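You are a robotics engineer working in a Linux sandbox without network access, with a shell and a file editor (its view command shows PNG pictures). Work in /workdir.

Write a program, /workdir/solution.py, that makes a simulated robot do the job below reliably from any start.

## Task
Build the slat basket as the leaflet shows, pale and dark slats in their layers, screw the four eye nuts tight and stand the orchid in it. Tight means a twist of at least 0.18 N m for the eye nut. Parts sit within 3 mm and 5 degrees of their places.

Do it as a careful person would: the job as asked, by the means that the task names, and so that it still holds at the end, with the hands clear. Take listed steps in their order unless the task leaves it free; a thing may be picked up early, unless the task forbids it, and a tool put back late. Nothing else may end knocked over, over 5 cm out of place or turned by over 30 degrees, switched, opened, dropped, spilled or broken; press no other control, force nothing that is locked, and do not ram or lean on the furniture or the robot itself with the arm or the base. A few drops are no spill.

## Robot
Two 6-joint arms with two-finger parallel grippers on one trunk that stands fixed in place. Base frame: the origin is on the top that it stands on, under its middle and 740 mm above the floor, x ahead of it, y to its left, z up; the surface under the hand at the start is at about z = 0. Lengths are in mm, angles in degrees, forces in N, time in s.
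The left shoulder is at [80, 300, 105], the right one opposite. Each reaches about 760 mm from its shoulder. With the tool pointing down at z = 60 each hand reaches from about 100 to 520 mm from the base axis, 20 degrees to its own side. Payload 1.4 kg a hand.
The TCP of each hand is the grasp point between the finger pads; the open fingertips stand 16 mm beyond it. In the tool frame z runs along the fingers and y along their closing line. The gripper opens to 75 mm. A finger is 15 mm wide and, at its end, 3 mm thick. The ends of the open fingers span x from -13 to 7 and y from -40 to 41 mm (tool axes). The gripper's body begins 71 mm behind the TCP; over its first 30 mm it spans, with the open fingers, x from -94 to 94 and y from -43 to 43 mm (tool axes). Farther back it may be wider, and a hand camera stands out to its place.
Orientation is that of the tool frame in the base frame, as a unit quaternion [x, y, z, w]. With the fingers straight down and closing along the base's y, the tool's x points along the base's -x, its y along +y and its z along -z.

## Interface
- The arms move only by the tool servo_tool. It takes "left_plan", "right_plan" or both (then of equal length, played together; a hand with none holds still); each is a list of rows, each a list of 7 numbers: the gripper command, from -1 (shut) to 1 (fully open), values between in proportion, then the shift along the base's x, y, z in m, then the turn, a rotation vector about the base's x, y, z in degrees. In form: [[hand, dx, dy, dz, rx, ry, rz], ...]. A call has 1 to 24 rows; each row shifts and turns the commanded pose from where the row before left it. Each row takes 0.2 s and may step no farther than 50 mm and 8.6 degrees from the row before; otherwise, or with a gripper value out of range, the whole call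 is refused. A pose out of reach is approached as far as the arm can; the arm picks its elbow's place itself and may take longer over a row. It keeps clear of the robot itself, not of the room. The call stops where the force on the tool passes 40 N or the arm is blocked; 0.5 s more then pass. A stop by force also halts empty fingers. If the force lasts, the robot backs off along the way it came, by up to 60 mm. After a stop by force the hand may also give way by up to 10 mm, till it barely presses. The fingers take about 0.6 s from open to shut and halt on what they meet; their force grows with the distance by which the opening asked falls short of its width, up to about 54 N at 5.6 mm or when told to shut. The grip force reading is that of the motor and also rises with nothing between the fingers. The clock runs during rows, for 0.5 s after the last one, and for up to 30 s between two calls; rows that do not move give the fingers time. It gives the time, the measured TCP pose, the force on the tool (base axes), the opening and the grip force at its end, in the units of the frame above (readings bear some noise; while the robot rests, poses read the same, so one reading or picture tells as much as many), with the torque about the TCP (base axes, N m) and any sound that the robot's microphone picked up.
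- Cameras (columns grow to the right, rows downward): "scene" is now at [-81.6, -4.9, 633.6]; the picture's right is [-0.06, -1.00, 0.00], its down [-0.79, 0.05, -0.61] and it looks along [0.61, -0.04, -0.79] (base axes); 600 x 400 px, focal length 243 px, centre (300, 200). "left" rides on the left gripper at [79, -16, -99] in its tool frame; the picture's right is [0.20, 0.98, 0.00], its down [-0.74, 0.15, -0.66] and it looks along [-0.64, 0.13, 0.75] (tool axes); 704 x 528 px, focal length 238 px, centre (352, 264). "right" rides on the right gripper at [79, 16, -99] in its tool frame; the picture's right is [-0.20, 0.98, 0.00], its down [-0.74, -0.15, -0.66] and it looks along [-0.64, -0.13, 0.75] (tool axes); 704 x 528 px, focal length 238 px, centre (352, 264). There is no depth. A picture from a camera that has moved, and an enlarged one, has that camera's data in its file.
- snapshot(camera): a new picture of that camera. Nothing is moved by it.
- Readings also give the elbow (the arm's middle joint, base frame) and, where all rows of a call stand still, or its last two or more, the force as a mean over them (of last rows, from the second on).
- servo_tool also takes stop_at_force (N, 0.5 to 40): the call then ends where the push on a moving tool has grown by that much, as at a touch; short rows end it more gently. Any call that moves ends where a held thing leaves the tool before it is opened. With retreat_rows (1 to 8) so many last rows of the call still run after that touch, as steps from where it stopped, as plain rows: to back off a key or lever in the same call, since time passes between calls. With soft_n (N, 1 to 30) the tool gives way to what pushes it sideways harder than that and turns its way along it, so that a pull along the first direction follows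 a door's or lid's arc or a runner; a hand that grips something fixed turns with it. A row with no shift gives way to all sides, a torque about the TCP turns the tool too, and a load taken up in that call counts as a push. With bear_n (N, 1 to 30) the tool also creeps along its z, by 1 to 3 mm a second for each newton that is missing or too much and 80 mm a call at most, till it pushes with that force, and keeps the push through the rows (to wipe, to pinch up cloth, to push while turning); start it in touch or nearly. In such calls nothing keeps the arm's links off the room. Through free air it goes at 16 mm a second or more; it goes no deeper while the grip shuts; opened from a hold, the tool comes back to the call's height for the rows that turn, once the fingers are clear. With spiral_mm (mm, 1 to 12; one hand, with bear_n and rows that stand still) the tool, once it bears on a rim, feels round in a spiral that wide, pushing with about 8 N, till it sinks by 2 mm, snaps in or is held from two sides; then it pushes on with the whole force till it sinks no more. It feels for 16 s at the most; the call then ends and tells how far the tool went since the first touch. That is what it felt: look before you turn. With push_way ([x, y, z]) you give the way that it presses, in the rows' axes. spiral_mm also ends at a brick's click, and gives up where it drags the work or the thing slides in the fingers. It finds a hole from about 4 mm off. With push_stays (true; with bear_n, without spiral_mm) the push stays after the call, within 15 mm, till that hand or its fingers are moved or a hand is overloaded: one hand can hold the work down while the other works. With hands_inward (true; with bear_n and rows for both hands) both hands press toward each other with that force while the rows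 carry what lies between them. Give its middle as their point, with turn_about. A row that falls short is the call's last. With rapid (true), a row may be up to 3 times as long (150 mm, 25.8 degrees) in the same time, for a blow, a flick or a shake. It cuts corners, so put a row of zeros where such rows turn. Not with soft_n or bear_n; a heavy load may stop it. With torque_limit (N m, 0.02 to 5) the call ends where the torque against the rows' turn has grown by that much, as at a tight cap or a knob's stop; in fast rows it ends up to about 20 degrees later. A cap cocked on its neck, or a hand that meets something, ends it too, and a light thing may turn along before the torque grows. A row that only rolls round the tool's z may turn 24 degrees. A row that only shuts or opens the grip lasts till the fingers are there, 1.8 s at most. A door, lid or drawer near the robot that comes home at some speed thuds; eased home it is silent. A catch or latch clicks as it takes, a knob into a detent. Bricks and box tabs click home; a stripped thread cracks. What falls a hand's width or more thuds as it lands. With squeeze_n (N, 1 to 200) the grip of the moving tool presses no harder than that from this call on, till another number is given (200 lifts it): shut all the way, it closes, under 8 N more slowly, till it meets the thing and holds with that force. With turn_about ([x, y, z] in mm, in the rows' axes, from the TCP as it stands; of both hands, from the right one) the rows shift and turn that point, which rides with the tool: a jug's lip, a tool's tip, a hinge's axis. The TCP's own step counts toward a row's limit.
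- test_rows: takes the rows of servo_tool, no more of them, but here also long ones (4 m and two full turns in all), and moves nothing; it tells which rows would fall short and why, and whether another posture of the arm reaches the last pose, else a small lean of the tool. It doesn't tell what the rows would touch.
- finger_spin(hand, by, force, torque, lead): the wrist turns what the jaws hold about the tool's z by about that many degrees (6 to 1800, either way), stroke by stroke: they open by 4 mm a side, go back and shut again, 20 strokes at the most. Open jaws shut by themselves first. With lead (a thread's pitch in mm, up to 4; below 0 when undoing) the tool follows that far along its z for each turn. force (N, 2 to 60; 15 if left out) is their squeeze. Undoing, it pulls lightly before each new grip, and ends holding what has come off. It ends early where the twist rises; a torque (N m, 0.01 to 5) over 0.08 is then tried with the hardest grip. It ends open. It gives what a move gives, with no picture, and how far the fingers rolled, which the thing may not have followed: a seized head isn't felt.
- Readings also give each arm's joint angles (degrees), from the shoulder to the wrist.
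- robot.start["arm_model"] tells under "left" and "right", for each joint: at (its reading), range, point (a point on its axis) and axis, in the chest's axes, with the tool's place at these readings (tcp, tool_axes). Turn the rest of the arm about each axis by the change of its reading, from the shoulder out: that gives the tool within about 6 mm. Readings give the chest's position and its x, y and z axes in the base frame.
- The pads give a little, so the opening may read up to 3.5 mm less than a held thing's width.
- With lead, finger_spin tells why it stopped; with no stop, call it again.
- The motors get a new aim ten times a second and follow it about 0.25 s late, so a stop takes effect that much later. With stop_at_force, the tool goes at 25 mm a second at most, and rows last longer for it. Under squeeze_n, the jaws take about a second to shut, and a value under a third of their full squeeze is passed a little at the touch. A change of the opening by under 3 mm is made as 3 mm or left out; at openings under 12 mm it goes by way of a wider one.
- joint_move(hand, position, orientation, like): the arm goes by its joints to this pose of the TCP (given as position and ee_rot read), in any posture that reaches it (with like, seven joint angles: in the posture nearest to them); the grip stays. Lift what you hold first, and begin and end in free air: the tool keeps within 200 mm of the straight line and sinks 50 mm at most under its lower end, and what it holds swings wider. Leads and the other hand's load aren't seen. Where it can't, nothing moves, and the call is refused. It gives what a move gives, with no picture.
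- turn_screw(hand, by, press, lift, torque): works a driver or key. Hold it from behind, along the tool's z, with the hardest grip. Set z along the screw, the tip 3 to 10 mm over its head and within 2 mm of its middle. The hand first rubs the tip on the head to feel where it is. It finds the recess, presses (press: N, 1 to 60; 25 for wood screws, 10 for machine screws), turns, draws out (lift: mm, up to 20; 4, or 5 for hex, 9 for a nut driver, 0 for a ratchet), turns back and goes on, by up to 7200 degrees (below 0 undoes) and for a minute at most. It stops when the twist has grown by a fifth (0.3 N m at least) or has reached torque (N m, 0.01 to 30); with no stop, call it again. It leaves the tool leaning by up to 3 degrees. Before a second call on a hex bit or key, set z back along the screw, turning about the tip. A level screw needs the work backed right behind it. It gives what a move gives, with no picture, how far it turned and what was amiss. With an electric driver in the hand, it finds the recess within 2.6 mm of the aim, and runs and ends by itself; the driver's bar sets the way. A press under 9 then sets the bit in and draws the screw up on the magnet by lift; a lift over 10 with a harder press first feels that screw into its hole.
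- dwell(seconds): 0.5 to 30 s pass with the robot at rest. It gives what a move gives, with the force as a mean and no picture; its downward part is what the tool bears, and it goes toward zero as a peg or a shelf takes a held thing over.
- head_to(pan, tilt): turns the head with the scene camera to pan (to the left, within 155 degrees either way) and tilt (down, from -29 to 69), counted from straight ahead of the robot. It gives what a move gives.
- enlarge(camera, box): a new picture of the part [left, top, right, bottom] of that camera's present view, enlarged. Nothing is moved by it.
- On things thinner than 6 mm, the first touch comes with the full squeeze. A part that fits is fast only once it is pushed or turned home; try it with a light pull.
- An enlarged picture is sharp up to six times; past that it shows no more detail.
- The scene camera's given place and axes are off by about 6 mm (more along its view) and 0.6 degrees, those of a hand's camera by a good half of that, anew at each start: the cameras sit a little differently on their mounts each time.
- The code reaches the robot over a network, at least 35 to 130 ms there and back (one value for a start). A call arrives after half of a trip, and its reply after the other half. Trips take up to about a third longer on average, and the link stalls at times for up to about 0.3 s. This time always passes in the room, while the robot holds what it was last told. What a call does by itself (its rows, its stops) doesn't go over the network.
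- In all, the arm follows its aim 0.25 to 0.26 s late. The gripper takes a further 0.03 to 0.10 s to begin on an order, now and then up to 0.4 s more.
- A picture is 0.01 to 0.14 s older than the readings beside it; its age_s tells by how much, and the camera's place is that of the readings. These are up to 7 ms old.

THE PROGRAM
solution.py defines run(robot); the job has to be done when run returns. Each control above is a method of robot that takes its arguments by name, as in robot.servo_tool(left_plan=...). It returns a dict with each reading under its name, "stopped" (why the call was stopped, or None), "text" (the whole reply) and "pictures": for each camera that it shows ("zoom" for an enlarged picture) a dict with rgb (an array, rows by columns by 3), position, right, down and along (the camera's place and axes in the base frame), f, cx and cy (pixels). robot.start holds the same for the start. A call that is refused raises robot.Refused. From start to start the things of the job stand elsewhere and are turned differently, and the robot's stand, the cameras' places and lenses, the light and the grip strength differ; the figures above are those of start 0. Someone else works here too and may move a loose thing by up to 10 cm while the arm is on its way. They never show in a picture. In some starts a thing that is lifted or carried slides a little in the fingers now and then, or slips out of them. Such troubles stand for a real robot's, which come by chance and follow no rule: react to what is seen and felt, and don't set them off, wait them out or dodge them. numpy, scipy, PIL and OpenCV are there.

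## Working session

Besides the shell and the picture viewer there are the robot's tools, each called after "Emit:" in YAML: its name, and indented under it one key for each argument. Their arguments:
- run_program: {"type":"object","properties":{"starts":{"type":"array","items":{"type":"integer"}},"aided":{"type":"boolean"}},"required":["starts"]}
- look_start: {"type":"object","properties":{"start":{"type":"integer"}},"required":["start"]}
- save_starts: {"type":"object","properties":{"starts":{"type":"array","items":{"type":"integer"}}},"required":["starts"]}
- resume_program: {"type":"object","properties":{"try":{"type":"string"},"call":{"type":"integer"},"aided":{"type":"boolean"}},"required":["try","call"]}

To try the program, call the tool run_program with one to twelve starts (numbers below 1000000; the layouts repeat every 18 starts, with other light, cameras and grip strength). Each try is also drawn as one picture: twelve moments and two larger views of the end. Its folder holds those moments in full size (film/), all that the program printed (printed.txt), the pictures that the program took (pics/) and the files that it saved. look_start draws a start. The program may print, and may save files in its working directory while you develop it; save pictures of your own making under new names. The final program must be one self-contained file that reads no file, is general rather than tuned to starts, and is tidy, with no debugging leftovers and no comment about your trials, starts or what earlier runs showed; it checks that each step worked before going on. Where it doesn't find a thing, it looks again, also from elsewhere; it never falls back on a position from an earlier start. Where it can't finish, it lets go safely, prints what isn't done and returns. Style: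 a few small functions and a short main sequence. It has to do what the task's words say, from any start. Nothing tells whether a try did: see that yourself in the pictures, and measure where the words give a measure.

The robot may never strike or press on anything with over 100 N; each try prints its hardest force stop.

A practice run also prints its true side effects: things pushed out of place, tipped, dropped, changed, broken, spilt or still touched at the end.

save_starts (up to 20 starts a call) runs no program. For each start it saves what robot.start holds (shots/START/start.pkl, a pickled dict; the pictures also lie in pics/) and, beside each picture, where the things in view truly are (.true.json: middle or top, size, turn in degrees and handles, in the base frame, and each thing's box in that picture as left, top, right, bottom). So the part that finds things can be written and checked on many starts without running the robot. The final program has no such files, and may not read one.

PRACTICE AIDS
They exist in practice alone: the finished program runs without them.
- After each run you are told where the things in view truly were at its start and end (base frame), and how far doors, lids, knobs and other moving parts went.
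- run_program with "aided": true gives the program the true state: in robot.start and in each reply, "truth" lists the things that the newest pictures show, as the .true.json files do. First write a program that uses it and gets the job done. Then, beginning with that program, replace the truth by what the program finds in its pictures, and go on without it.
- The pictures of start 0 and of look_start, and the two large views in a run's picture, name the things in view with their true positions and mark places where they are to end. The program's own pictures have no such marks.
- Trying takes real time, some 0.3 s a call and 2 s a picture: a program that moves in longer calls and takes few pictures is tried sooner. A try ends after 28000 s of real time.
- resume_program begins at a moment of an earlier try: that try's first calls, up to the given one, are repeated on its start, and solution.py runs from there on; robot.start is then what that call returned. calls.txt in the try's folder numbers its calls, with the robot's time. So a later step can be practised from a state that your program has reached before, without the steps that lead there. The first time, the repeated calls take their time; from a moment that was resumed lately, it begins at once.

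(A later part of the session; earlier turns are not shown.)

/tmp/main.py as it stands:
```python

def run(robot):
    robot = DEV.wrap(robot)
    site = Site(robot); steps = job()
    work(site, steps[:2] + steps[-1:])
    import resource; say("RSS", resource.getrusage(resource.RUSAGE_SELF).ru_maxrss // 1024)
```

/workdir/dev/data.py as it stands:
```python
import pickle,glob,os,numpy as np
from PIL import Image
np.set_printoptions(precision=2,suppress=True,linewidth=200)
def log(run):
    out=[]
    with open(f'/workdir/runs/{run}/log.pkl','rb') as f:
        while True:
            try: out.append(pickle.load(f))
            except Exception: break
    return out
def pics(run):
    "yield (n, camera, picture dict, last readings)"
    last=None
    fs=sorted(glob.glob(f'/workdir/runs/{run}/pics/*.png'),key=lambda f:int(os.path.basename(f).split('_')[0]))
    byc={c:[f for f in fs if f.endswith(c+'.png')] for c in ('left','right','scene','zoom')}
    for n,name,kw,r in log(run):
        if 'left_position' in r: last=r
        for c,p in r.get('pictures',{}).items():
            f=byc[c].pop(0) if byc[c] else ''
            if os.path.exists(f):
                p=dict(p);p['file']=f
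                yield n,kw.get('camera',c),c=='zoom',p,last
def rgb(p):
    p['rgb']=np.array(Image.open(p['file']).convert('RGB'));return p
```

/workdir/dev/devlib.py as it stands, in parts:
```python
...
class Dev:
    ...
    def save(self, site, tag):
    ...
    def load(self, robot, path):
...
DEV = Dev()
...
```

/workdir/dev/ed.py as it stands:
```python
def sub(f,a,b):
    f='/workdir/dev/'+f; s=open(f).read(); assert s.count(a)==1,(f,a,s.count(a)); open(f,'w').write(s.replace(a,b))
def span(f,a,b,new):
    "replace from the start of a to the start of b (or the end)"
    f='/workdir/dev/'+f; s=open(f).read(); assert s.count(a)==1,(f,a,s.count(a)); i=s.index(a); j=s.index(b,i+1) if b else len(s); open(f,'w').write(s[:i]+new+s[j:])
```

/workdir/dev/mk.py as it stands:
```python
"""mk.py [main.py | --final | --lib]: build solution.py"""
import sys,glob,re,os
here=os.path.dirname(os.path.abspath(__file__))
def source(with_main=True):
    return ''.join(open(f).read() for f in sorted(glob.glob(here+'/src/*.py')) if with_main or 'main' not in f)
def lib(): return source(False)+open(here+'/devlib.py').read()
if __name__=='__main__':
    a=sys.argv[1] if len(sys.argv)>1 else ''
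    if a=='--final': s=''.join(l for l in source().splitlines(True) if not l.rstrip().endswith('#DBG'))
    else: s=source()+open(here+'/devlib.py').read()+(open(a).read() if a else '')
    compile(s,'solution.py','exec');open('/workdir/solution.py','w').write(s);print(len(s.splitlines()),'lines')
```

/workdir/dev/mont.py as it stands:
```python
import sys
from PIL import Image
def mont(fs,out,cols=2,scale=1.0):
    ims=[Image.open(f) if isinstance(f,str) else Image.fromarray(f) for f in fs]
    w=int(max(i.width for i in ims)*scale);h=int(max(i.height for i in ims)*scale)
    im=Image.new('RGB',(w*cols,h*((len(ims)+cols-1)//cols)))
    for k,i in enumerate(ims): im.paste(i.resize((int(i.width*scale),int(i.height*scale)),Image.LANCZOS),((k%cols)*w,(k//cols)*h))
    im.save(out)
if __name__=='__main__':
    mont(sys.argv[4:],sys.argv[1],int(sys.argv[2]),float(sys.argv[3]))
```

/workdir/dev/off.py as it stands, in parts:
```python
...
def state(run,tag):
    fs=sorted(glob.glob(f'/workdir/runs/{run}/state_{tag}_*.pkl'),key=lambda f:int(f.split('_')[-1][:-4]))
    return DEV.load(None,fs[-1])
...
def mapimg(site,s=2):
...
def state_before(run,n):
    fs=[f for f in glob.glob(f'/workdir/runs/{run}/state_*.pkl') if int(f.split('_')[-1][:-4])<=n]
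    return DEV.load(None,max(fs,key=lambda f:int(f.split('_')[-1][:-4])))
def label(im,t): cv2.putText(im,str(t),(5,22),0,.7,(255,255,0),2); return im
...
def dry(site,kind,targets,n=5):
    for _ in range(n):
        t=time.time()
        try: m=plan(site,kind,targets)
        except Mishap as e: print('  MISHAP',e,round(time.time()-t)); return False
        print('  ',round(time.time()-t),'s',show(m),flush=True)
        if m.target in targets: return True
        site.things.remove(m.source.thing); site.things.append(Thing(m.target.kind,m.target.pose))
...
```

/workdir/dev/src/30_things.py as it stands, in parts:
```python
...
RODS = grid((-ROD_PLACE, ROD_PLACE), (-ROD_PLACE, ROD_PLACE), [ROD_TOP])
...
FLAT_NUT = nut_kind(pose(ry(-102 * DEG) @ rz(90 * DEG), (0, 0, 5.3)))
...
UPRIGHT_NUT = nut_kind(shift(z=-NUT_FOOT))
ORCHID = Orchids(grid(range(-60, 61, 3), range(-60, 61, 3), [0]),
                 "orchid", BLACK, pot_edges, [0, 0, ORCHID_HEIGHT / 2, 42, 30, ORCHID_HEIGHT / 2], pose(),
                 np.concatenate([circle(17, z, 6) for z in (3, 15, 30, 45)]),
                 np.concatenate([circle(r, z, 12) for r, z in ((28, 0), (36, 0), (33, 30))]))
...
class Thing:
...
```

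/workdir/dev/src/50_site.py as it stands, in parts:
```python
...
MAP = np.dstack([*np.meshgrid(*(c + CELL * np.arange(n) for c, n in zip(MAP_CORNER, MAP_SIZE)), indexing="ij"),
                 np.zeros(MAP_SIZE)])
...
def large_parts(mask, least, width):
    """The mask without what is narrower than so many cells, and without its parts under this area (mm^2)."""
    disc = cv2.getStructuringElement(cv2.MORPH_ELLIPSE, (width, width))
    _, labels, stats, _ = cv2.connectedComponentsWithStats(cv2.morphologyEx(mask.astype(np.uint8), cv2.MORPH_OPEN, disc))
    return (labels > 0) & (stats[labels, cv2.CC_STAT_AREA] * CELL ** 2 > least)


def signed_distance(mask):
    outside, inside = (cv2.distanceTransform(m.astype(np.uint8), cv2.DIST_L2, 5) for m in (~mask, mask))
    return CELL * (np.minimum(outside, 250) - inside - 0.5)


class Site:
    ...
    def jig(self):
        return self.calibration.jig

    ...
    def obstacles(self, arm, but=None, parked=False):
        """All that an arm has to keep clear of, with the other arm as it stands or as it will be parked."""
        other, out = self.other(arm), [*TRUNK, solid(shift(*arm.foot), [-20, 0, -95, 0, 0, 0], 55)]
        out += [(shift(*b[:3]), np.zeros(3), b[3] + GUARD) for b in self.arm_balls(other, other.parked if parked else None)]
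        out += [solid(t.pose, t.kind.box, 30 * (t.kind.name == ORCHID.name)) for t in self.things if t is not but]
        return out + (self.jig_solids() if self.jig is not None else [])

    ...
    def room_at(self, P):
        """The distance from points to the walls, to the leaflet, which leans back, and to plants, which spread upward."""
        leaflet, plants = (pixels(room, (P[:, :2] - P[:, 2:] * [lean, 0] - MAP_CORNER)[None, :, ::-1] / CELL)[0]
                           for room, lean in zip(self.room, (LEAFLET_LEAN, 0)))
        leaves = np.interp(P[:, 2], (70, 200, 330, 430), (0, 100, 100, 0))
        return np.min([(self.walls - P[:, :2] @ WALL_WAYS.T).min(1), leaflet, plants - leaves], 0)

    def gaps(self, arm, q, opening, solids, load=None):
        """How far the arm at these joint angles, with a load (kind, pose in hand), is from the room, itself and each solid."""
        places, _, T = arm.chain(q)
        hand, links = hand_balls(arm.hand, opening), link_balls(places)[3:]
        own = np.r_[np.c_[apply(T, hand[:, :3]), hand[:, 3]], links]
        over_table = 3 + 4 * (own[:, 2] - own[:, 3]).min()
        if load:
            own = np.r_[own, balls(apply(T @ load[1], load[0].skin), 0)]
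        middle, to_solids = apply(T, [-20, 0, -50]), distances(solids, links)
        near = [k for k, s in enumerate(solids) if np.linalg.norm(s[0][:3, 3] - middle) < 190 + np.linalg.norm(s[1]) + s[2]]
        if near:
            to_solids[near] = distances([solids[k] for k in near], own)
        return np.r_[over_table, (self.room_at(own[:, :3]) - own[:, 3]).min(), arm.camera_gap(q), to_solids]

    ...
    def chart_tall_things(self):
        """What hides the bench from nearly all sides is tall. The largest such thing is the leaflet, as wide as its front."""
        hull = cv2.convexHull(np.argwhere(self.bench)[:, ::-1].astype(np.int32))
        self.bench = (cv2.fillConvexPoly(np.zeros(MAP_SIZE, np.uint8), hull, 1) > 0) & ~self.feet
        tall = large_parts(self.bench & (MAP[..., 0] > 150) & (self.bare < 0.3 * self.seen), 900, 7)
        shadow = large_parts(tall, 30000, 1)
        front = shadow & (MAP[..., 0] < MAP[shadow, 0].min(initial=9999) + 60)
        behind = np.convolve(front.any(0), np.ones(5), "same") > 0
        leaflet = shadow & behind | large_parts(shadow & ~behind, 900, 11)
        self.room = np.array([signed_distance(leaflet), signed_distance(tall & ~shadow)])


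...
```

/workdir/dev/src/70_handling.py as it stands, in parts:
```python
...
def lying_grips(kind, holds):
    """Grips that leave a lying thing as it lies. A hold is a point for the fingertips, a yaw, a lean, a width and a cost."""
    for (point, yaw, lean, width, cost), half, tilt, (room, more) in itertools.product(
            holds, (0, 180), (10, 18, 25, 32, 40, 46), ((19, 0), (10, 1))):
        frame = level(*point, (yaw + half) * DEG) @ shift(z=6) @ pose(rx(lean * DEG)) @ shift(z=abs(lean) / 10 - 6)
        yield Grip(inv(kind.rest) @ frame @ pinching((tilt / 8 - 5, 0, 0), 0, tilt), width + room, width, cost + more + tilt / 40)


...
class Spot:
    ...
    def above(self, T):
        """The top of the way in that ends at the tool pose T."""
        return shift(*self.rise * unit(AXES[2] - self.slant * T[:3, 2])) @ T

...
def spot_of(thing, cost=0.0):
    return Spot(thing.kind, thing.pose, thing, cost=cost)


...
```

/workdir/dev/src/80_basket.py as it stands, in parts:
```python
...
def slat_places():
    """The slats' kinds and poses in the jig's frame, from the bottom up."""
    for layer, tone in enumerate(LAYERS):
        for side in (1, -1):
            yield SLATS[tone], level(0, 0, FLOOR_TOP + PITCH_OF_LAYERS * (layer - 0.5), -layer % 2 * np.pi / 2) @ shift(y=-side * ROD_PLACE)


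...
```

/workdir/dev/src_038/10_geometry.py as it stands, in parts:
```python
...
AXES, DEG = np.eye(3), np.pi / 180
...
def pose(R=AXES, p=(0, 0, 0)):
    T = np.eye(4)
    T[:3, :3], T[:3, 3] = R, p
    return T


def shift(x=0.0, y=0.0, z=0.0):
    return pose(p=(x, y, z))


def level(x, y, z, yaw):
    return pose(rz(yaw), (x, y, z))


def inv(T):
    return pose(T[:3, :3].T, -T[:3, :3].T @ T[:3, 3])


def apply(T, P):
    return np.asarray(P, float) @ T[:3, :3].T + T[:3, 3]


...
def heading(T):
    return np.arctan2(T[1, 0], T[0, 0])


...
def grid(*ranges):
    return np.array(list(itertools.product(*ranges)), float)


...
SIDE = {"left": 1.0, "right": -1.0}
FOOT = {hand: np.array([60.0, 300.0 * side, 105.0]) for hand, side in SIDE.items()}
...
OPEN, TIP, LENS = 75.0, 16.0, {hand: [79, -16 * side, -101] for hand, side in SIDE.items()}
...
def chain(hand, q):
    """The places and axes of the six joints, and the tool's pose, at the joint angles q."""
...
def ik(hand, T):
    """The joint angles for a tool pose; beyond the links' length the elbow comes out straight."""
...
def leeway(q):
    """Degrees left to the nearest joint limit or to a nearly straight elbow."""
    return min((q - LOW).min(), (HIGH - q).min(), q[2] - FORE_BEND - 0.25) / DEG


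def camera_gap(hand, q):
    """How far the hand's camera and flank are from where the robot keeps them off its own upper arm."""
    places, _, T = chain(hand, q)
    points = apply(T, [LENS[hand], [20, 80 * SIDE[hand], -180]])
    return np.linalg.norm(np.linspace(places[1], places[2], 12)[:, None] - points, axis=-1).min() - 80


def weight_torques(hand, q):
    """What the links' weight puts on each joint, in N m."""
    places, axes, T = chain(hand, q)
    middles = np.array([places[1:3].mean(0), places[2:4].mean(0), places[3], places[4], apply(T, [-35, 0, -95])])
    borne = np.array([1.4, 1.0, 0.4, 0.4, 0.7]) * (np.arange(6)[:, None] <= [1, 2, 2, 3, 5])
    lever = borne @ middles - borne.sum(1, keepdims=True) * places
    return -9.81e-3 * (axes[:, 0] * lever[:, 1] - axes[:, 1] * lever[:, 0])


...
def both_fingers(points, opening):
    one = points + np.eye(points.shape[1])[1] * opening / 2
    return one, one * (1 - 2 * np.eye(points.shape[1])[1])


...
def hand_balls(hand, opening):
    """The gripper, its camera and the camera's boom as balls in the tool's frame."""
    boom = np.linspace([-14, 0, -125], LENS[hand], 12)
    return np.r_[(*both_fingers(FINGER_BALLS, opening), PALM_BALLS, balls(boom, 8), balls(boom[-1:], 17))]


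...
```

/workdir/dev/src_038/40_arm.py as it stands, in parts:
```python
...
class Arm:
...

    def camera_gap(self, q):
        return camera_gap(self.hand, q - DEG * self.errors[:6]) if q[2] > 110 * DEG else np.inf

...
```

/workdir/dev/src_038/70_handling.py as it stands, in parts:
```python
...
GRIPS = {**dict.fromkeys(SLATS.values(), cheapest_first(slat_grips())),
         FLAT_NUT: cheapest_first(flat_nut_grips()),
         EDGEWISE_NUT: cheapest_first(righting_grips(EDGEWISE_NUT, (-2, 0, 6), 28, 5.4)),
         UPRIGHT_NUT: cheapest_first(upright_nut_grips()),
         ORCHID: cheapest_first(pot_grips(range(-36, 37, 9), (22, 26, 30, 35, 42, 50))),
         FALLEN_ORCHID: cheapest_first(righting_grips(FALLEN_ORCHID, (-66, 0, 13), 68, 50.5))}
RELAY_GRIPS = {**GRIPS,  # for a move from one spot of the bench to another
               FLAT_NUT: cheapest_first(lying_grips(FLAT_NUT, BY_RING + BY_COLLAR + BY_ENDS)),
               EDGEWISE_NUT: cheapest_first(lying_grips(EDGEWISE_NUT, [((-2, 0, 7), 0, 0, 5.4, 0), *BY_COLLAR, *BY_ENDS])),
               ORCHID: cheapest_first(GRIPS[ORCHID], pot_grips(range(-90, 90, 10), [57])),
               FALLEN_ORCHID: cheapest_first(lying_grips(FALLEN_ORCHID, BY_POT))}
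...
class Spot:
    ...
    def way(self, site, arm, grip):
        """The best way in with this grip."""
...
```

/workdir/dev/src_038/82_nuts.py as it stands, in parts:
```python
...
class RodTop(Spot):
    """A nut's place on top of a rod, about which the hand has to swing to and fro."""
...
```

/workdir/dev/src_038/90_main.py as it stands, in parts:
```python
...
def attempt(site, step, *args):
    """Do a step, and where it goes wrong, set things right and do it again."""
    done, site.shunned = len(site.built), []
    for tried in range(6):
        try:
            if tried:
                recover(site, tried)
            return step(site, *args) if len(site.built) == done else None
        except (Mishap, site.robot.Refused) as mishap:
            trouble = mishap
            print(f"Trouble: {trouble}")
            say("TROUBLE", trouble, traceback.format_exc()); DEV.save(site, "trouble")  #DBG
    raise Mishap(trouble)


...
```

View /tmp/m.png

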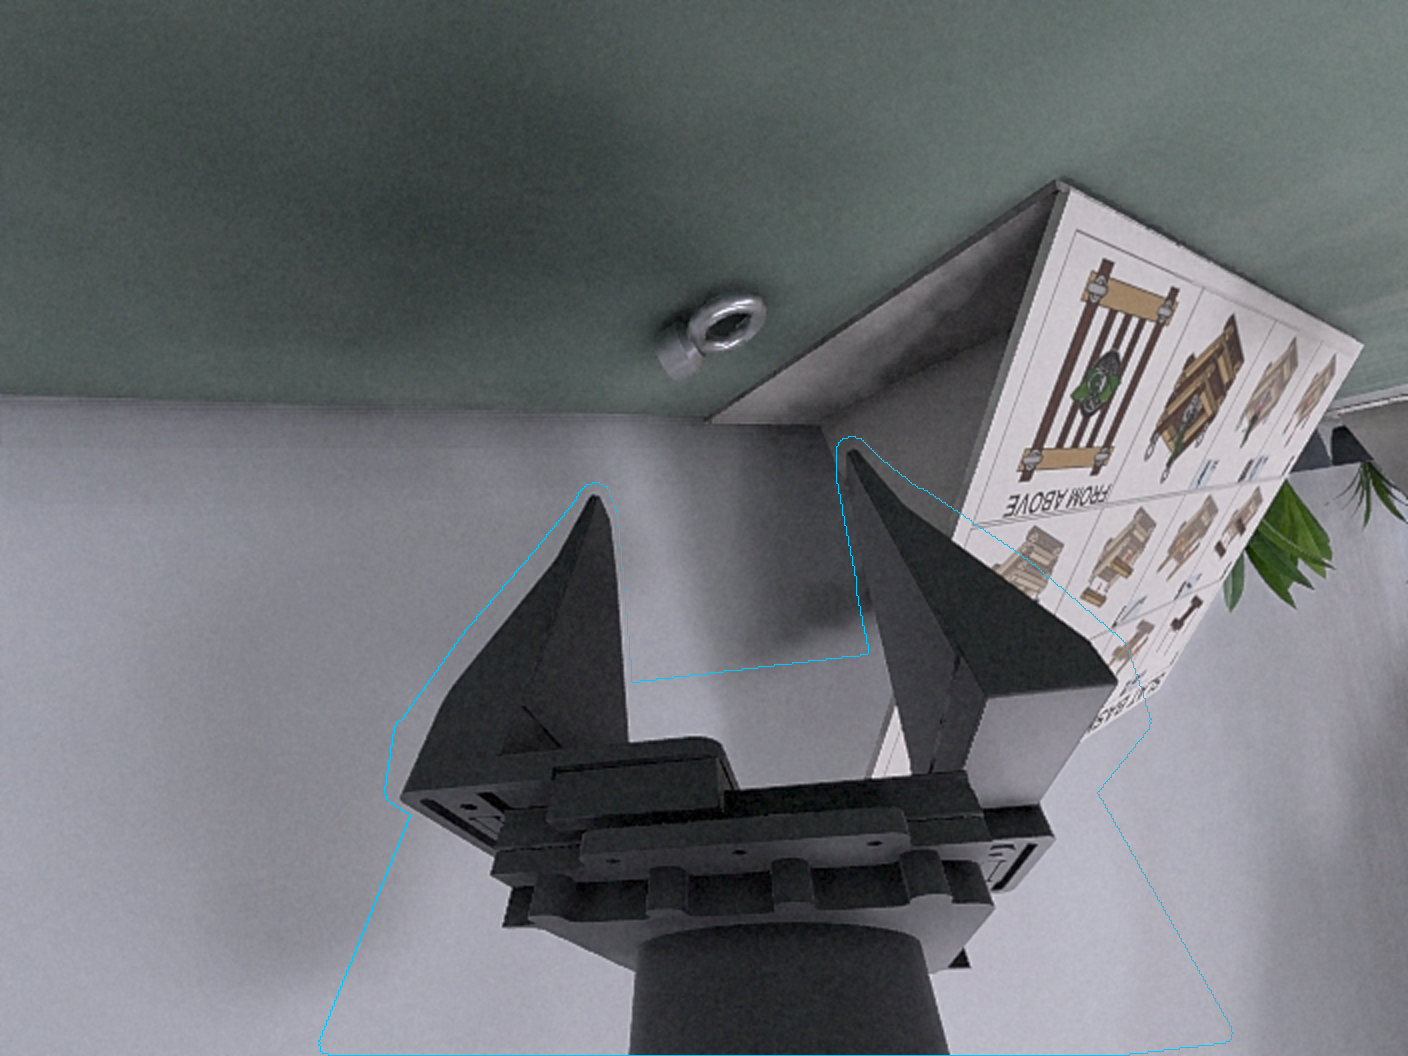

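```bash
cd /workdir/dev; cat > /tmp/e.py <<'E'
from ed import *
span('src/50_site.py','''        front = shadow & (MAP''','''        self.room = np.array([signed_distance(leaflet)''','''        depths = shadow.sum(0)
        deep = np.convolve(depths > 0.85 * np.median(np.append(depths[depths > 0], 0)), np.ones(3), "same") > 0
        leaflet = shadow & deep | large_parts(shadow & ~deep, 900, 11)
''')
sub('src/50_site.py','''        """What hides the bench from nearly all sides is tall. The largest such thing is the leaflet, as wide as its front."""''','''        """What hides the bench from nearly all sides is tall.

        The largest such patch is the leaflet's, but for slim wedges at its ends that only lie behind it."""''')
E
PYTHONPATH=. python3 /tmp/e.py
cat > /tmp/a.py <<'E'
import sys; sys.path.insert(0,'/workdir/dev')
from off import *
for run,n in (('038_start89',992),('038_start89',1076),('037_start71',400)):
    site=state_before(run,n); site.bench=large_parts(site.bare > 0.3 * site.seen, 9000, 5); site.chart_tall_things()
    site.things=[t for t in site.things if t.kind is ORCHID or t.pose[0,3]>620]; site.built=list(slat_places())
    print(run,n); dry(site,UPRIGHT_NUT,[RodTop(site.jig@shift(*RODS[3]))])
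runs={}
for d in sorted(glob.glob('/workdir/runs/03[678]_start*')):
    if glob.glob(d+'/state_1_*.pkl'): runs[int(d.split('start')[1])%18]=os.path.basename(d)
ims=[]
for k in sorted(runs):
    site=state(runs[k],'1'); old=site.room.copy(); site.bench=large_parts(site.bare > 0.3 * site.seen, 9000, 5); site.chart_tall_things()
    im=mapimg(site,1); gone=((old.min(0)<0)&(site.room.min(0)>0))[::-1,::-1]; im[gone]=(255,255,255)
    ims.append(label(np.ascontiguousarray(im[30:120,140:440]),k))
Image.fromarray(np.vstack([np.hstack(ims[i:i+6]) for i in range(0,len(ims),6)])).save('/tmp/m.png')
E
python3 /tmp/a.py
```

```text
038_start89 992
   10 s orchid right cost 0.2 (0.0,0.1) [ 526. -406.] -> orchid [ 379. -310.    0.] w 50.5 tilt 30/30
  MISHAP no eye nut can be gripped 9
038_start89 1076
  MISHAP no eye nut can be gripped 9
037_start71 400
   8 s orchid right cost 0.1 (0.0,0.1) [ 529. -408.] -> orchid [ 379. -309.    0.] w 50.5 tilt 30/30
  MISHAP no eye nut can be gripped 6
```

View /tmp/m.png

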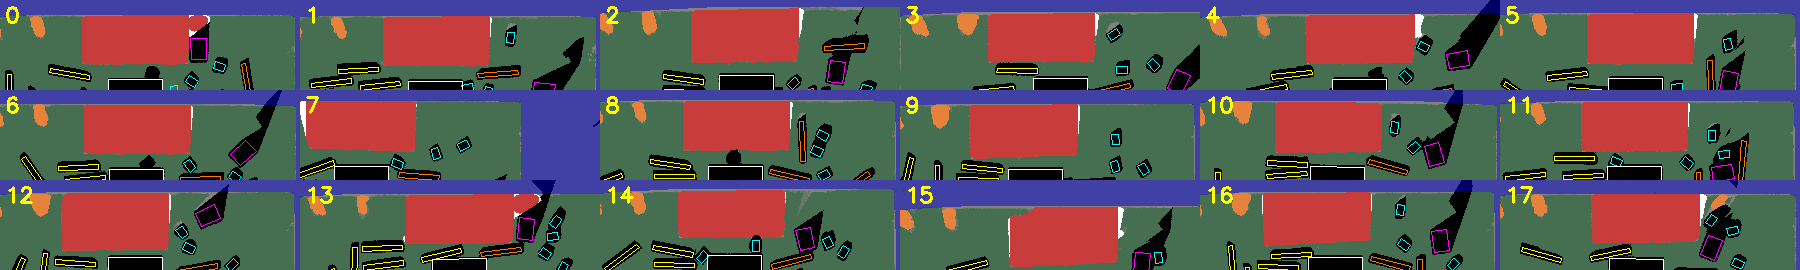

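```bash
cd /workdir/dev; cat > /tmp/a.py <<'E'
import sys; sys.path.insert(0,'/workdir/dev')
from off import *
site=state_before('038_start89',1076); site.bench=large_parts(site.bare > 0.3 * site.seen, 9000, 5); site.chart_tall_things()
nut=[t for t in site.things if 'nut' in t.kind.name][0]
spot=spot_of(nut); arm=site.arms[1]
out=[]
for g in RELAY_GRIPS[FLAT_NUT]+GRIPS[FLAT_NUT]:
    for turn in (pose(),level(0,0,0,np.pi)):
        T=spot.pose@turn@g.tool; q=arm.ik(T); top=spot.above(T)
        lw=min(arm.leeway(q),arm.leeway(arm.ik(top)))
        if lw>-3:
            S=site.obstacles(arm,nut,True)
            gaps=site.gaps(arm,q,g.opening,S); g2=site.gaps(arm,arm.ik(top),OPEN,S)
            hb=hand_balls('right',g.opening); P=apply(T,hb[:,:3]); r=site.room_at(P)-hb[:,3]; k=r.argmin()
            out.append((min(gaps.min(),g2.min()-3),lw,g.width,round(np.arccos(-T[2,2])/DEG),g.cost,spot.way(site,arm,g).cost,np.r_[gaps[:2],gaps[3:].min()].round(),np.r_[g2[:2],g2[3:].min()].round(),hb[k].round(),P[k].round()))
for o in sorted(out,key=lambda o:-o[0])[:10]: print(np.round(o[:6],1),*o[6:])
ys=MAP[0,:,1]; 
for x in (560,600,640,680,720): i=int((x+160)/4); print(x,ys[site.room[0][i]<0].min(initial=0),end='; ')
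E
python3 /tmp/a.py
```

```text
[ 1.2 20.5 39.5 46.   5.6  inf] [ 7.  1. 58.] [237.  17.  81.] [-77.  51. -54.   0.] [ 617. -361.  109.]
[-0.2 21.8 18.  37.   4.9  inf] [ 1. 17. 66.] [202.   3.  92.] [  6.  35. -79.   9.] [ 609. -387.   93.]
[-2.8  3.5 18.  32.   4.   inf] [ 1. 14. 53.] [204.   0.  66.] [  79.   16. -101.   17.] [ 554. -351.   82.]
[-3.2 20.5 39.5 46.   4.6  inf] [ 7. -3. 58.] [237.  17.  81.] [-77.  55. -54.   0.] [ 614. -357.  109.]
[-5.4  3.5 18.  32.   3.   inf] [-5. 14. 53.] [204.   0.  66.] [  79.   16. -101.   17.] [ 554. -351.   82.]
[-5.4 21.8 18.  37.   3.9  inf] [-5. 15. 66.] [202.   3.  92.] [  8.  44. -54.   0.] [ 626. -377.   75.]
[-6.8 42.6 18.  44.   4.1  inf] [-5. 10. 70.] [199.  -4. 105.] [  8.  44. -62.   0.] [ 616. -372.   76.]
[-6.8 42.6 18.  44.   5.1  inf] [ 1. 11. 70.] [199.  -4. 105.] [  6.  35. -79.   9.] [ 601. -380.   86.]
[-7.8 13.4 18.  32.   3.8  inf] [-5. -4. 66.] [204.  -5.  86.] [  79.   16. -101.   17.] [ 569. -332.   82.]
[-7.8 13.4 18.  32.   4.8  inf] [ 1. -4. 66.] [204.  -5.  86.] [  79.   16. -101.   17.] [ 569. -332.   82.]
560 -352.0; 600 -360.0; 640 -360.0; 680 -360.0; 720 -360.0; 
```

```bash
cd /workdir/dev; cat > /tmp/e.py <<'E'
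from ed import *
sub('src/50_site.py','''        deep = np.convolve(depths > 0.85 * np.median(np.append(depths[depths > 0], 0)), np.ones(3), "same") > 0
''','''        deep = depths > 0.85 * np.median(np.append(depths[depths > 0], 0))
''')
sub('src/70_handling.py','shift(z=abs(lean) / 10 - 6)','shift(z=abs(lean) / 8 - 6)')
sub('src/90_main.py','for tried in range(6)','for tried in range(8)')
E
PYTHONPATH=. python3 /tmp/e.py
cat > /tmp/a.py <<'E'
import sys; sys.path.insert(0,'/workdir/dev')
from off import *
for run,n in (('038_start89',992),('038_start89',1076),('038_start89',1184),('037_start71',400),('036_start53',400),('035_start35',400)):
    site=state_before(run,n); site.bench=large_parts(site.bare > 0.3 * site.seen, 9000, 5); site.chart_tall_things()
    site.things=[t for t in site.things if t.kind is ORCHID or t.pose[0,3]>620]; site.built=list(slat_places())
    if n==1184: site.things.append(state_before(run,1076).things[0]); site.arms[1].held=None
    ys=MAP[0,:,1]
    print(run,n,[ys[site.room[0][int((x+160)/4)]<0].min(initial=0) for x in (560,600,640)],'plants',MAP[site.room[1]<0][:,1].min(), [t.pose[:2,3].round() for t in site.things])
    dry(site,UPRIGHT_NUT,[RodTop(site.jig@shift(*RODS[3]))],2)
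E
python3 /tmp/a.py
```

```text
038_start89 992 [np.float64(-348.0), np.float64(-356.0), np.float64(-356.0)] plants -472.0 [array([ 636., -404.]), array([ 526., -406.])]
   9 s orchid right cost 0.2 (0.0,0.1) [ 526. -406.] -> orchid [ 379. -310.    0.] w 50.5 tilt 30/30
  MISHAP no eye nut can be gripped 6
038_start89 1076 [np.float64(-352.0), np.float64(-356.0), np.float64(-356.0)] plants 252.0 [array([ 636., -403.]), array([ 348., -435.])]
   9 s eye nut right cost 8.9 (2.3,0.9) [ 636. -403.] -> eye nut [ 269. -536.    5.] w 39.5 tilt 46/46
   3 s eye nut right cost 1.2 (0.1,1.2) [ 269. -536.] -> upright [ 195. -582.   25.] w 27.0 tilt 45/45
038_start89 1184 [np.float64(-352.0), np.float64(-352.0), np.float64(-352.0)] plants 252.0 [array([ 349., -437.]), array([ 636., -403.])]
   11 s eye nut right cost 7.2 (0.6,0.9) [ 636. -403.] -> eye nut [ 269. -536.    5.] w 39.5 tilt 46/46
   4 s eye nut right cost 1.2 (0.1,1.2) [ 269. -536.] -> upright [ 195. -582.   25.] w 27.0 tilt 45/45
037_start71 400 [np.float64(-352.0), np.float64(-356.0), np.float64(-356.0)] plants -496.0 [array([ 632., -405.]), array([ 529., -408.])]
   8 s orchid right cost 0.1 (0.0,0.1) [ 529. -408.] -> orchid [ 379. -309.    0.] w 50.5 tilt 30/30
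  MISHAP no eye nut can be gripped 6
036_start53 400 [np.float64(-352.0), np.float64(-360.0), np.float64(-360.0)] plants -496.0 [array([ 631., -404.]), array([ 528., -407.])]
   7 s orchid right cost 0.1 (0.0,0.1) [ 528. -407.] -> orchid [ 378. -309.    0.] w 50.5 tilt 30/30
  MISHAP no eye nut can be gripped 6
035_start35 400 [np.float64(-348.0), np.float64(-356.0), np.float64(-356.0)] plants -472.0 [array([ 634., -406.])]
  MISHAP no eye nut can be gripped 7
```

```bash
cd /workdir/dev; grep -h "meet the robot" ../runs/03[5-8]_*/say.txt | cut -c1-170 | head -30; grep -l "meet the robot" ../runs/03[5-8]_*/say.txt; cat > /tmp/a.py <<'E'
import sys; sys.path.insert(0,'/workdir/dev')
from off import *
import pickle
out=[]
for d in sorted(glob.glob('/workdir/runs/03[78]_start*')):
    run=os.path.basename(d)
    try: L=log(run)
    except Exception as e: continue
    for n,name,kw,r in L:
        if name!='servo_tool': continue
        for hand in SIDE:
            if hand+'_plan' in kw:
                T=pose(Rot.from_quat(r[hand+'_ee_rot']).as_matrix(),r[hand+'_position']); q=ik(hand,T)
                bad='meet the robot' in r['text']
                if q[2]>112*DEG or bad: out.append((run,n,hand,q,r[hand+'_width'],bad))
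pickle.dump(out,open('/tmp/close.pkl','wb')); print(len(out))
E
python3 /tmp/a.py
```

```text
[428 959s 1849r] stop left ["left hand out of reach, approached as far as the arm can: row 3 (row 3: the arm would meet the robot's body; short by 4.0 mm and 0.0 degrees)
[362 776s 1380r] stop left ["left hand out of reach, approached as far as the arm can: row 10 (row 10: the arm would meet the robot's body; short by 15.0 mm and 2.0 degre
[421 926s 1781r] stop left ["left hand out of reach, approached as far as the arm can: row 10 (row 10: the arm would meet the robot's body; short by 16.0 mm and 2.0 degre
[552 1208s 2180r] stop left ["left hand out of reach, approached as far as the arm can: row 1 (row 1: the arm would meet the robot's body; short by 8.0 mm and 2.0 degrees
[208 374s 644r] stop left ["left hand out of reach, approached as far as the arm can: row 16 (row 16: the arm would meet the robot's body; short by 4.0 mm and 0.0 degrees
[334 629s 797r] stop right ["right hand out of reach, approached as far as the arm can: row 4 (row 4: the arm would meet the robot's body; short by 4.0 mm and 0.0 degrees
[335 631s 798r] stop right ["right hand out of reach, approached as far as the arm can: row 7 (row 7: the arm would meet the robot's body; short by 5.0 mm and 0.0 degrees
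[337 642s 831r] stop right ["right hand out of reach, approached as far as the arm can: row 1 (row 1: the arm would meet the robot's body; short by 11.0 mm and 1.0 degree
[338 643s 832r] stop right ["right hand out of reach, approached as far as the arm can: row 2 (row 2: the arm would meet the robot's body; short by 4.0 mm and 0.0 degrees
[402 817s 1218r] stop right ["right hand out of reach, approached as far as the arm can: row 4 (row 4: the arm would meet the robot's body; short by 4.0 mm and 0.0 degree
[403 819s 1219r] stop right ["right hand out of reach, approached as far as the arm can: row 8 (row 8: the arm would meet the robot's body; short by 3.0 mm and 0.0 degree
[463 988s 1714r] stop right ["right hand out of reach, approached as far as the arm can: row 10 (row 10: the arm would meet the robot's body; short by 5.0 mm and 1.0 degr
[526 1173s 2157r] stop right ["right hand out of reach, approached as far as the arm can: row 16 (row 16: the arm would meet the robot's body; short by 3.0 mm and 0.0 deg
[862 1983s 3249r] stop left ["left hand out of reach, approached as far as the arm can: row 16 (row 16: the arm would meet the robot's body; short by 4.0 mm and 0.0 degre
[892 1976s 2818r] stop right ["right hand out of reach, approached as far as the arm can: row 16 (row 16: the arm would meet the robot's body; short by 8.0 mm and 1.0 deg
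[960 2196s 3277r] stop right ["right hand out of reach, approached as far as the arm can: row 7 (row 7: the arm would meet the robot's body; short by 9.0 mm and 1.0 degre
[1020 2363s 3530r] stop right ["right hand out of reach, approached as far as the arm can: row 9 (row 9: the arm would meet the robot's body; short by 8.0 mm and 1.0 degr
[1087 2579s 3814r] stop right ["right hand out of reach, approached as far as the arm can: row 22 (row 22: the arm would meet the robot's body; short by 7.0 mm and 2.0 de
[1150 2744s 4009r] stop right ["right hand out of reach, approached as far as the arm can: row 1 (row 1: the arm would meet the robot's body; short by 6.0 mm and 0.0 degr
[1071 2092s 2048r] stop right ["right hand out of reach, approached as far as the arm can: row 14 (row 14: the arm would meet the robot's body; short by 16.0 mm and 1.0 d
[1131 2239s 2206r] stop right ["right hand out of reach, approached as far as the arm can: row 13 (row 13: the arm would meet the robot's body; short by 16.0 mm and 1.0 d
[1191 2385s 2363r] stop right ["right hand out of reach, approached as far as the arm can: row 12 (row 12: the arm would meet the robot's body; short by 20.0 mm and 1.0 d
[1250 2536s 2510r] stop right ["right hand out of reach, approached as far as the arm can: row 13 (row 13: the arm would meet the robot's body; short by 15.0 mm and 1.0 d
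[1471 3043s 2961r] stop right ["right hand out of reach, approached as far as the arm can: row 22 (row 22: the arm would meet the robot's body; short by 9.0 mm and 2.0 de
[1531 3185s 3083r] stop right ["right hand out of reach, approached as far as the arm can: row 13 (row 13: the arm would meet the robot's body; short by 16.0 mm and 1.0 d
[1651 3474s 3346r] stop right ["right hand out of reach, approached as far as the arm can: row 14 (row 14: the arm would meet the robot's body; short by 9.0 mm and 0.0 de
../runs/036_start51/say.txt
../runs/036_start66/say.txt
../runs/036_start67/say.txt
../runs/037_start59/say.txt
../runs/037_start71/say.txt
../runs/038_start101/say.txt
3566
```

```bash
cd /workdir/dev; cat > /tmp/a.py <<'E'
import sys; sys.path.insert(0,'/workdir/dev')
from off import *
import pickle
out=pickle.load(open('/tmp/close.pkl','rb'))
def feat(hand,q,w):
    places,_,T=chain(hand,q)
    P=apply(T,np.concatenate(both_fingers(np.array([[8,27,-58.],[8,23,-70],[6.5,3,16]]),w)+(grid([20],(-43,43),(-63,-101)),)))
    up=np.linalg.norm(np.linspace(places[1],places[2],23)[:,None]-P,axis=-1).min()
    ax=np.linalg.norm(np.linspace(FOOT[hand]-[0,0,100],FOOT[hand],11)[:,None]-P,axis=-1).min()
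    return round(up),round(ax),round(camera_gap(hand,q))
rows=[(feat(h,q,w),run,n,h,(q/DEG).round(),round(w),bad) for run,n,h,q,w,bad in out]
for r in rows:
    if r[-1]: print(*r)
print()
for r in sorted([r for r in rows if not r[-1]],key=lambda r:r[0][0])[:14]: print(*r)
ups=np.array([r[0][0] for r in rows]); print([(t,(ups<t).sum()) for t in (60,70,80,90,100)])
E
python3 /tmp/a.py
```

```text
(256, 280, 116) 037_start59 334 right [ 80.  12. 116.  38. 125.  68.] 36 True
(250, 276, 113) 037_start59 335 right [ 81.  10. 113.  44. 125.  69.] 36 True
(247, 270, 113) 037_start59 337 right [ 81.  10. 113.  44. 125.  69.] 75 True
(247, 269, 113) 037_start59 338 right [ 81.  10. 113.  44. 125.  69.] 75 True
(256, 280, 116) 037_start59 402 right [ 79.  12. 116.  37. 125.  67.] 36 True
(249, 277, 113) 037_start59 403 right [ 81.   9. 113.  45. 125.  68.] 36 True
(247, 272, 113) 037_start59 463 right [ 81.   8. 111.  47. 125.  68.] 75 True
(247, 270, 113) 037_start59 526 right [ 81.   9. 112.  45. 126.  69.] 75 True
(49, 64, 33) 037_start59 862 left [  4. -40. 136.  76.  68. -75.] 75 True
(198, 240, 133) 037_start71 892 right [ 89.   4.  98.  73.  87. -56.] 74 True
(193, 214, 75) 037_start71 960 right [ 89.  -7. 116.  55. 101.  45.] 74 True
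(223, 253, 92) 037_start71 1020 right [ 89.  -6. 112.  51.  86. -12.] 74 True
(215, 239, 161) 037_start71 1087 right [ 91.  -5. 109.  58.  87. -65.] 74 True
(202, 223, 153) 037_start71 1150 right [ 88.  -2. 115.  60.  72. -75.] 45 True
(52, 72, 35) 038_start101 1071 right [ 20. -37. 129.  82.  85. -54.] 75 True
(53, 73, 35) 038_start101 1131 right [ 20. -37. 129.  82.  85. -54.] 75 True
(51, 71, 51) 038_start101 1191 right [  5. -36. 127.  85.  78. -68.] 75 True
(52, 72, 34) 038_start101 1250 right [ 21. -37. 129.  82.  85. -53.] 75 True
(54, 74, 45) 038_start101 1471 right [ 11. -37. 130.  81.  84. -61.] 75 True
(53, 73, 34) 038_start101 1531 right [ 21. -37. 129.  82.  85. -53.] 75 True
(52, 72, 30) 038_start101 1651 right [  7. -39. 128.  84.  79. -56.] 75 True

(81, 101, 20) 037_start84 591 left [-16. -18. 140.  59.  88.  32.] 36 False
(81, 101, 27) 037_start84 594 left [-16. -20. 136.  64.  88.  32.] 17 False
(81, 101, 19) 038_start102 470 left [-16. -19. 140.  58.  88.  32.] 36 False
(81, 100, 11) 038_start102 471 left [-16. -17. 143.  54.  88.  32.] 36 False
(81, 100, 11) 038_start102 472 left [-16. -17. 143.  54.  88.  32.] 17 False
(82, 101, 27) 038_start102 473 left [-16. -20. 136.  64.  88.  32.] 17 False
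(83, 102, 28) 037_start84 588 left [-16. -20. 136.  64.  87.  33.] 75 False
(83, 103, 28) 037_start84 590 left [-16. -20. 136.  64.  87.  33.] 36 False
(83, 101, 12) 037_start84 592 left [-16. -17. 143.  54.  88.  32.] 36 False
(83, 101, 12) 037_start84 593 left [-16. -17. 143.  54.  88.  33.] 17 False
(84, 102, 81) 037_start68 1535 right [-30. -21. 132.  71.  82. -77.] 75 False
(84, 103, 29) 038_start102 467 left [-15. -20. 135.  64.  87.  32.] 75 False
(84, 103, 29) 038_start102 469 left [-16. -20. 135.  64.  87.  32.] 36 False
(85, 104, 58) 037_start68 1539 right [-29. -21. 139.  63.  82. -69.] 46 False
[(60, np.int64(8)), (70, np.int64(8)), (80, np.int64(8)), (90, np.int64(26)), (100, np.int64(53))]
```

```bash
cd /workdir/dev; cat > /tmp/e.py <<'E'
from ed import *
span('src/10_geometry.py','def camera_gap','def weight_torques','''def own_gap(hand, q):
    """How far the hand's camera, its flank and its fingers' roots are from where the robot keeps them off its upper arm."""
    places, _, T = chain(hand, q)
    points = apply(T, [LENS[hand], [20, 80 * SIDE[hand], -180], [8, 64, -60], [8, -64, -60]])
    return (np.linalg.norm(np.linspace(places[1], places[2], 12)[:, None] - points, axis=-1) - [80, 80, 60, 60]).min()


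''')
sub('src/40_arm.py','''    def camera_gap(self, q):
        return camera_gap(''','''    def own_gap(self, q):
        return own_gap(''')
sub('src/50_site.py','arm.camera_gap(q)','arm.own_gap(q)')
E
PYTHONPATH=. python3 /tmp/e.py
cat > /tmp/a.py <<'E'
import sys; sys.path.insert(0,'/workdir/dev')
from off import *
for run,n in (('038_start101',1131),):
    site=state_before(run,n)
    print([(DEV.name(t.kind),t.pose[:2,3].round(),round(heading(t.pose@inv(t.kind.rest))/DEG)) for t in site.things])
    site.things=[t for t in site.things if t.kind is ORCHID or t.pose[0,3]<150]
    dry(site,UPRIGHT_NUT,[RodTop(site.jig@shift(*RODS[3]))],3)
    nut=[t for t in site.things if 'nut' in t.kind.name][0]
    for x,y in ((136,-293),(140,-260),(150,-330),(160,-293),(120,-200),(100,-400)):
        print(x,y,[round(min(g.cost+spot_of(Thing(FLAT_NUT,level(x,y,0,a*DEG)@FLAT_NUT.rest)).way(site,site.arms[1],g).cost for g in RELAY_GRIPS[FLAT_NUT][::3]),1) for a in (0,60,120,180,240,300)],flush=True) if site.things.clear() is None else 0
E
python3 /tmp/a.py
```

```text
[('eye nut', array([ 543., -457.]), -88), ('eye nut', array([ 137., -293.]), -136), ('orchid', array([ 466., -452.]), -82)]
  MISHAP no eye nut can be gripped 8
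136 -293 [inf, inf, inf, inf, inf, inf]
140 -260 [inf, inf, inf, inf, inf, inf]
150 -330 [inf, inf, inf, inf, inf, inf]
160 -293 [inf, np.float64(8.3), np.float64(5.2), inf, inf, inf]
120 -200 [inf, np.float64(7.3), np.float64(5.9), np.float64(6.2), inf, np.float64(inf)]
100 -400 [inf, inf, inf, inf, inf, np.float64(9.5)]
```

```bash
cd /workdir/dev; python3 mk.py; grep -v '#DBG$' src/*.py | awk -F: '{f=$1; sub(/^[^:]*:/,""); if(length($0)>120) c[f]++} END{for(k in c) print k,c[k]}'; python3 -m pyflakes ../solution.py 2>&1 | head
```

```text
2267 lines
src/50_site.py 8
src/82_nuts.py 3
src/20_vision.py 3
src/80_basket.py 2
src/10_geometry.py 2
src/60_survey.py 1
src/30_things.py 10
src/70_handling.py 7
src/40_arm.py 1
src/85_orchid.py 1
src/90_main.py 1
python3.13: No module named pyflakes
```

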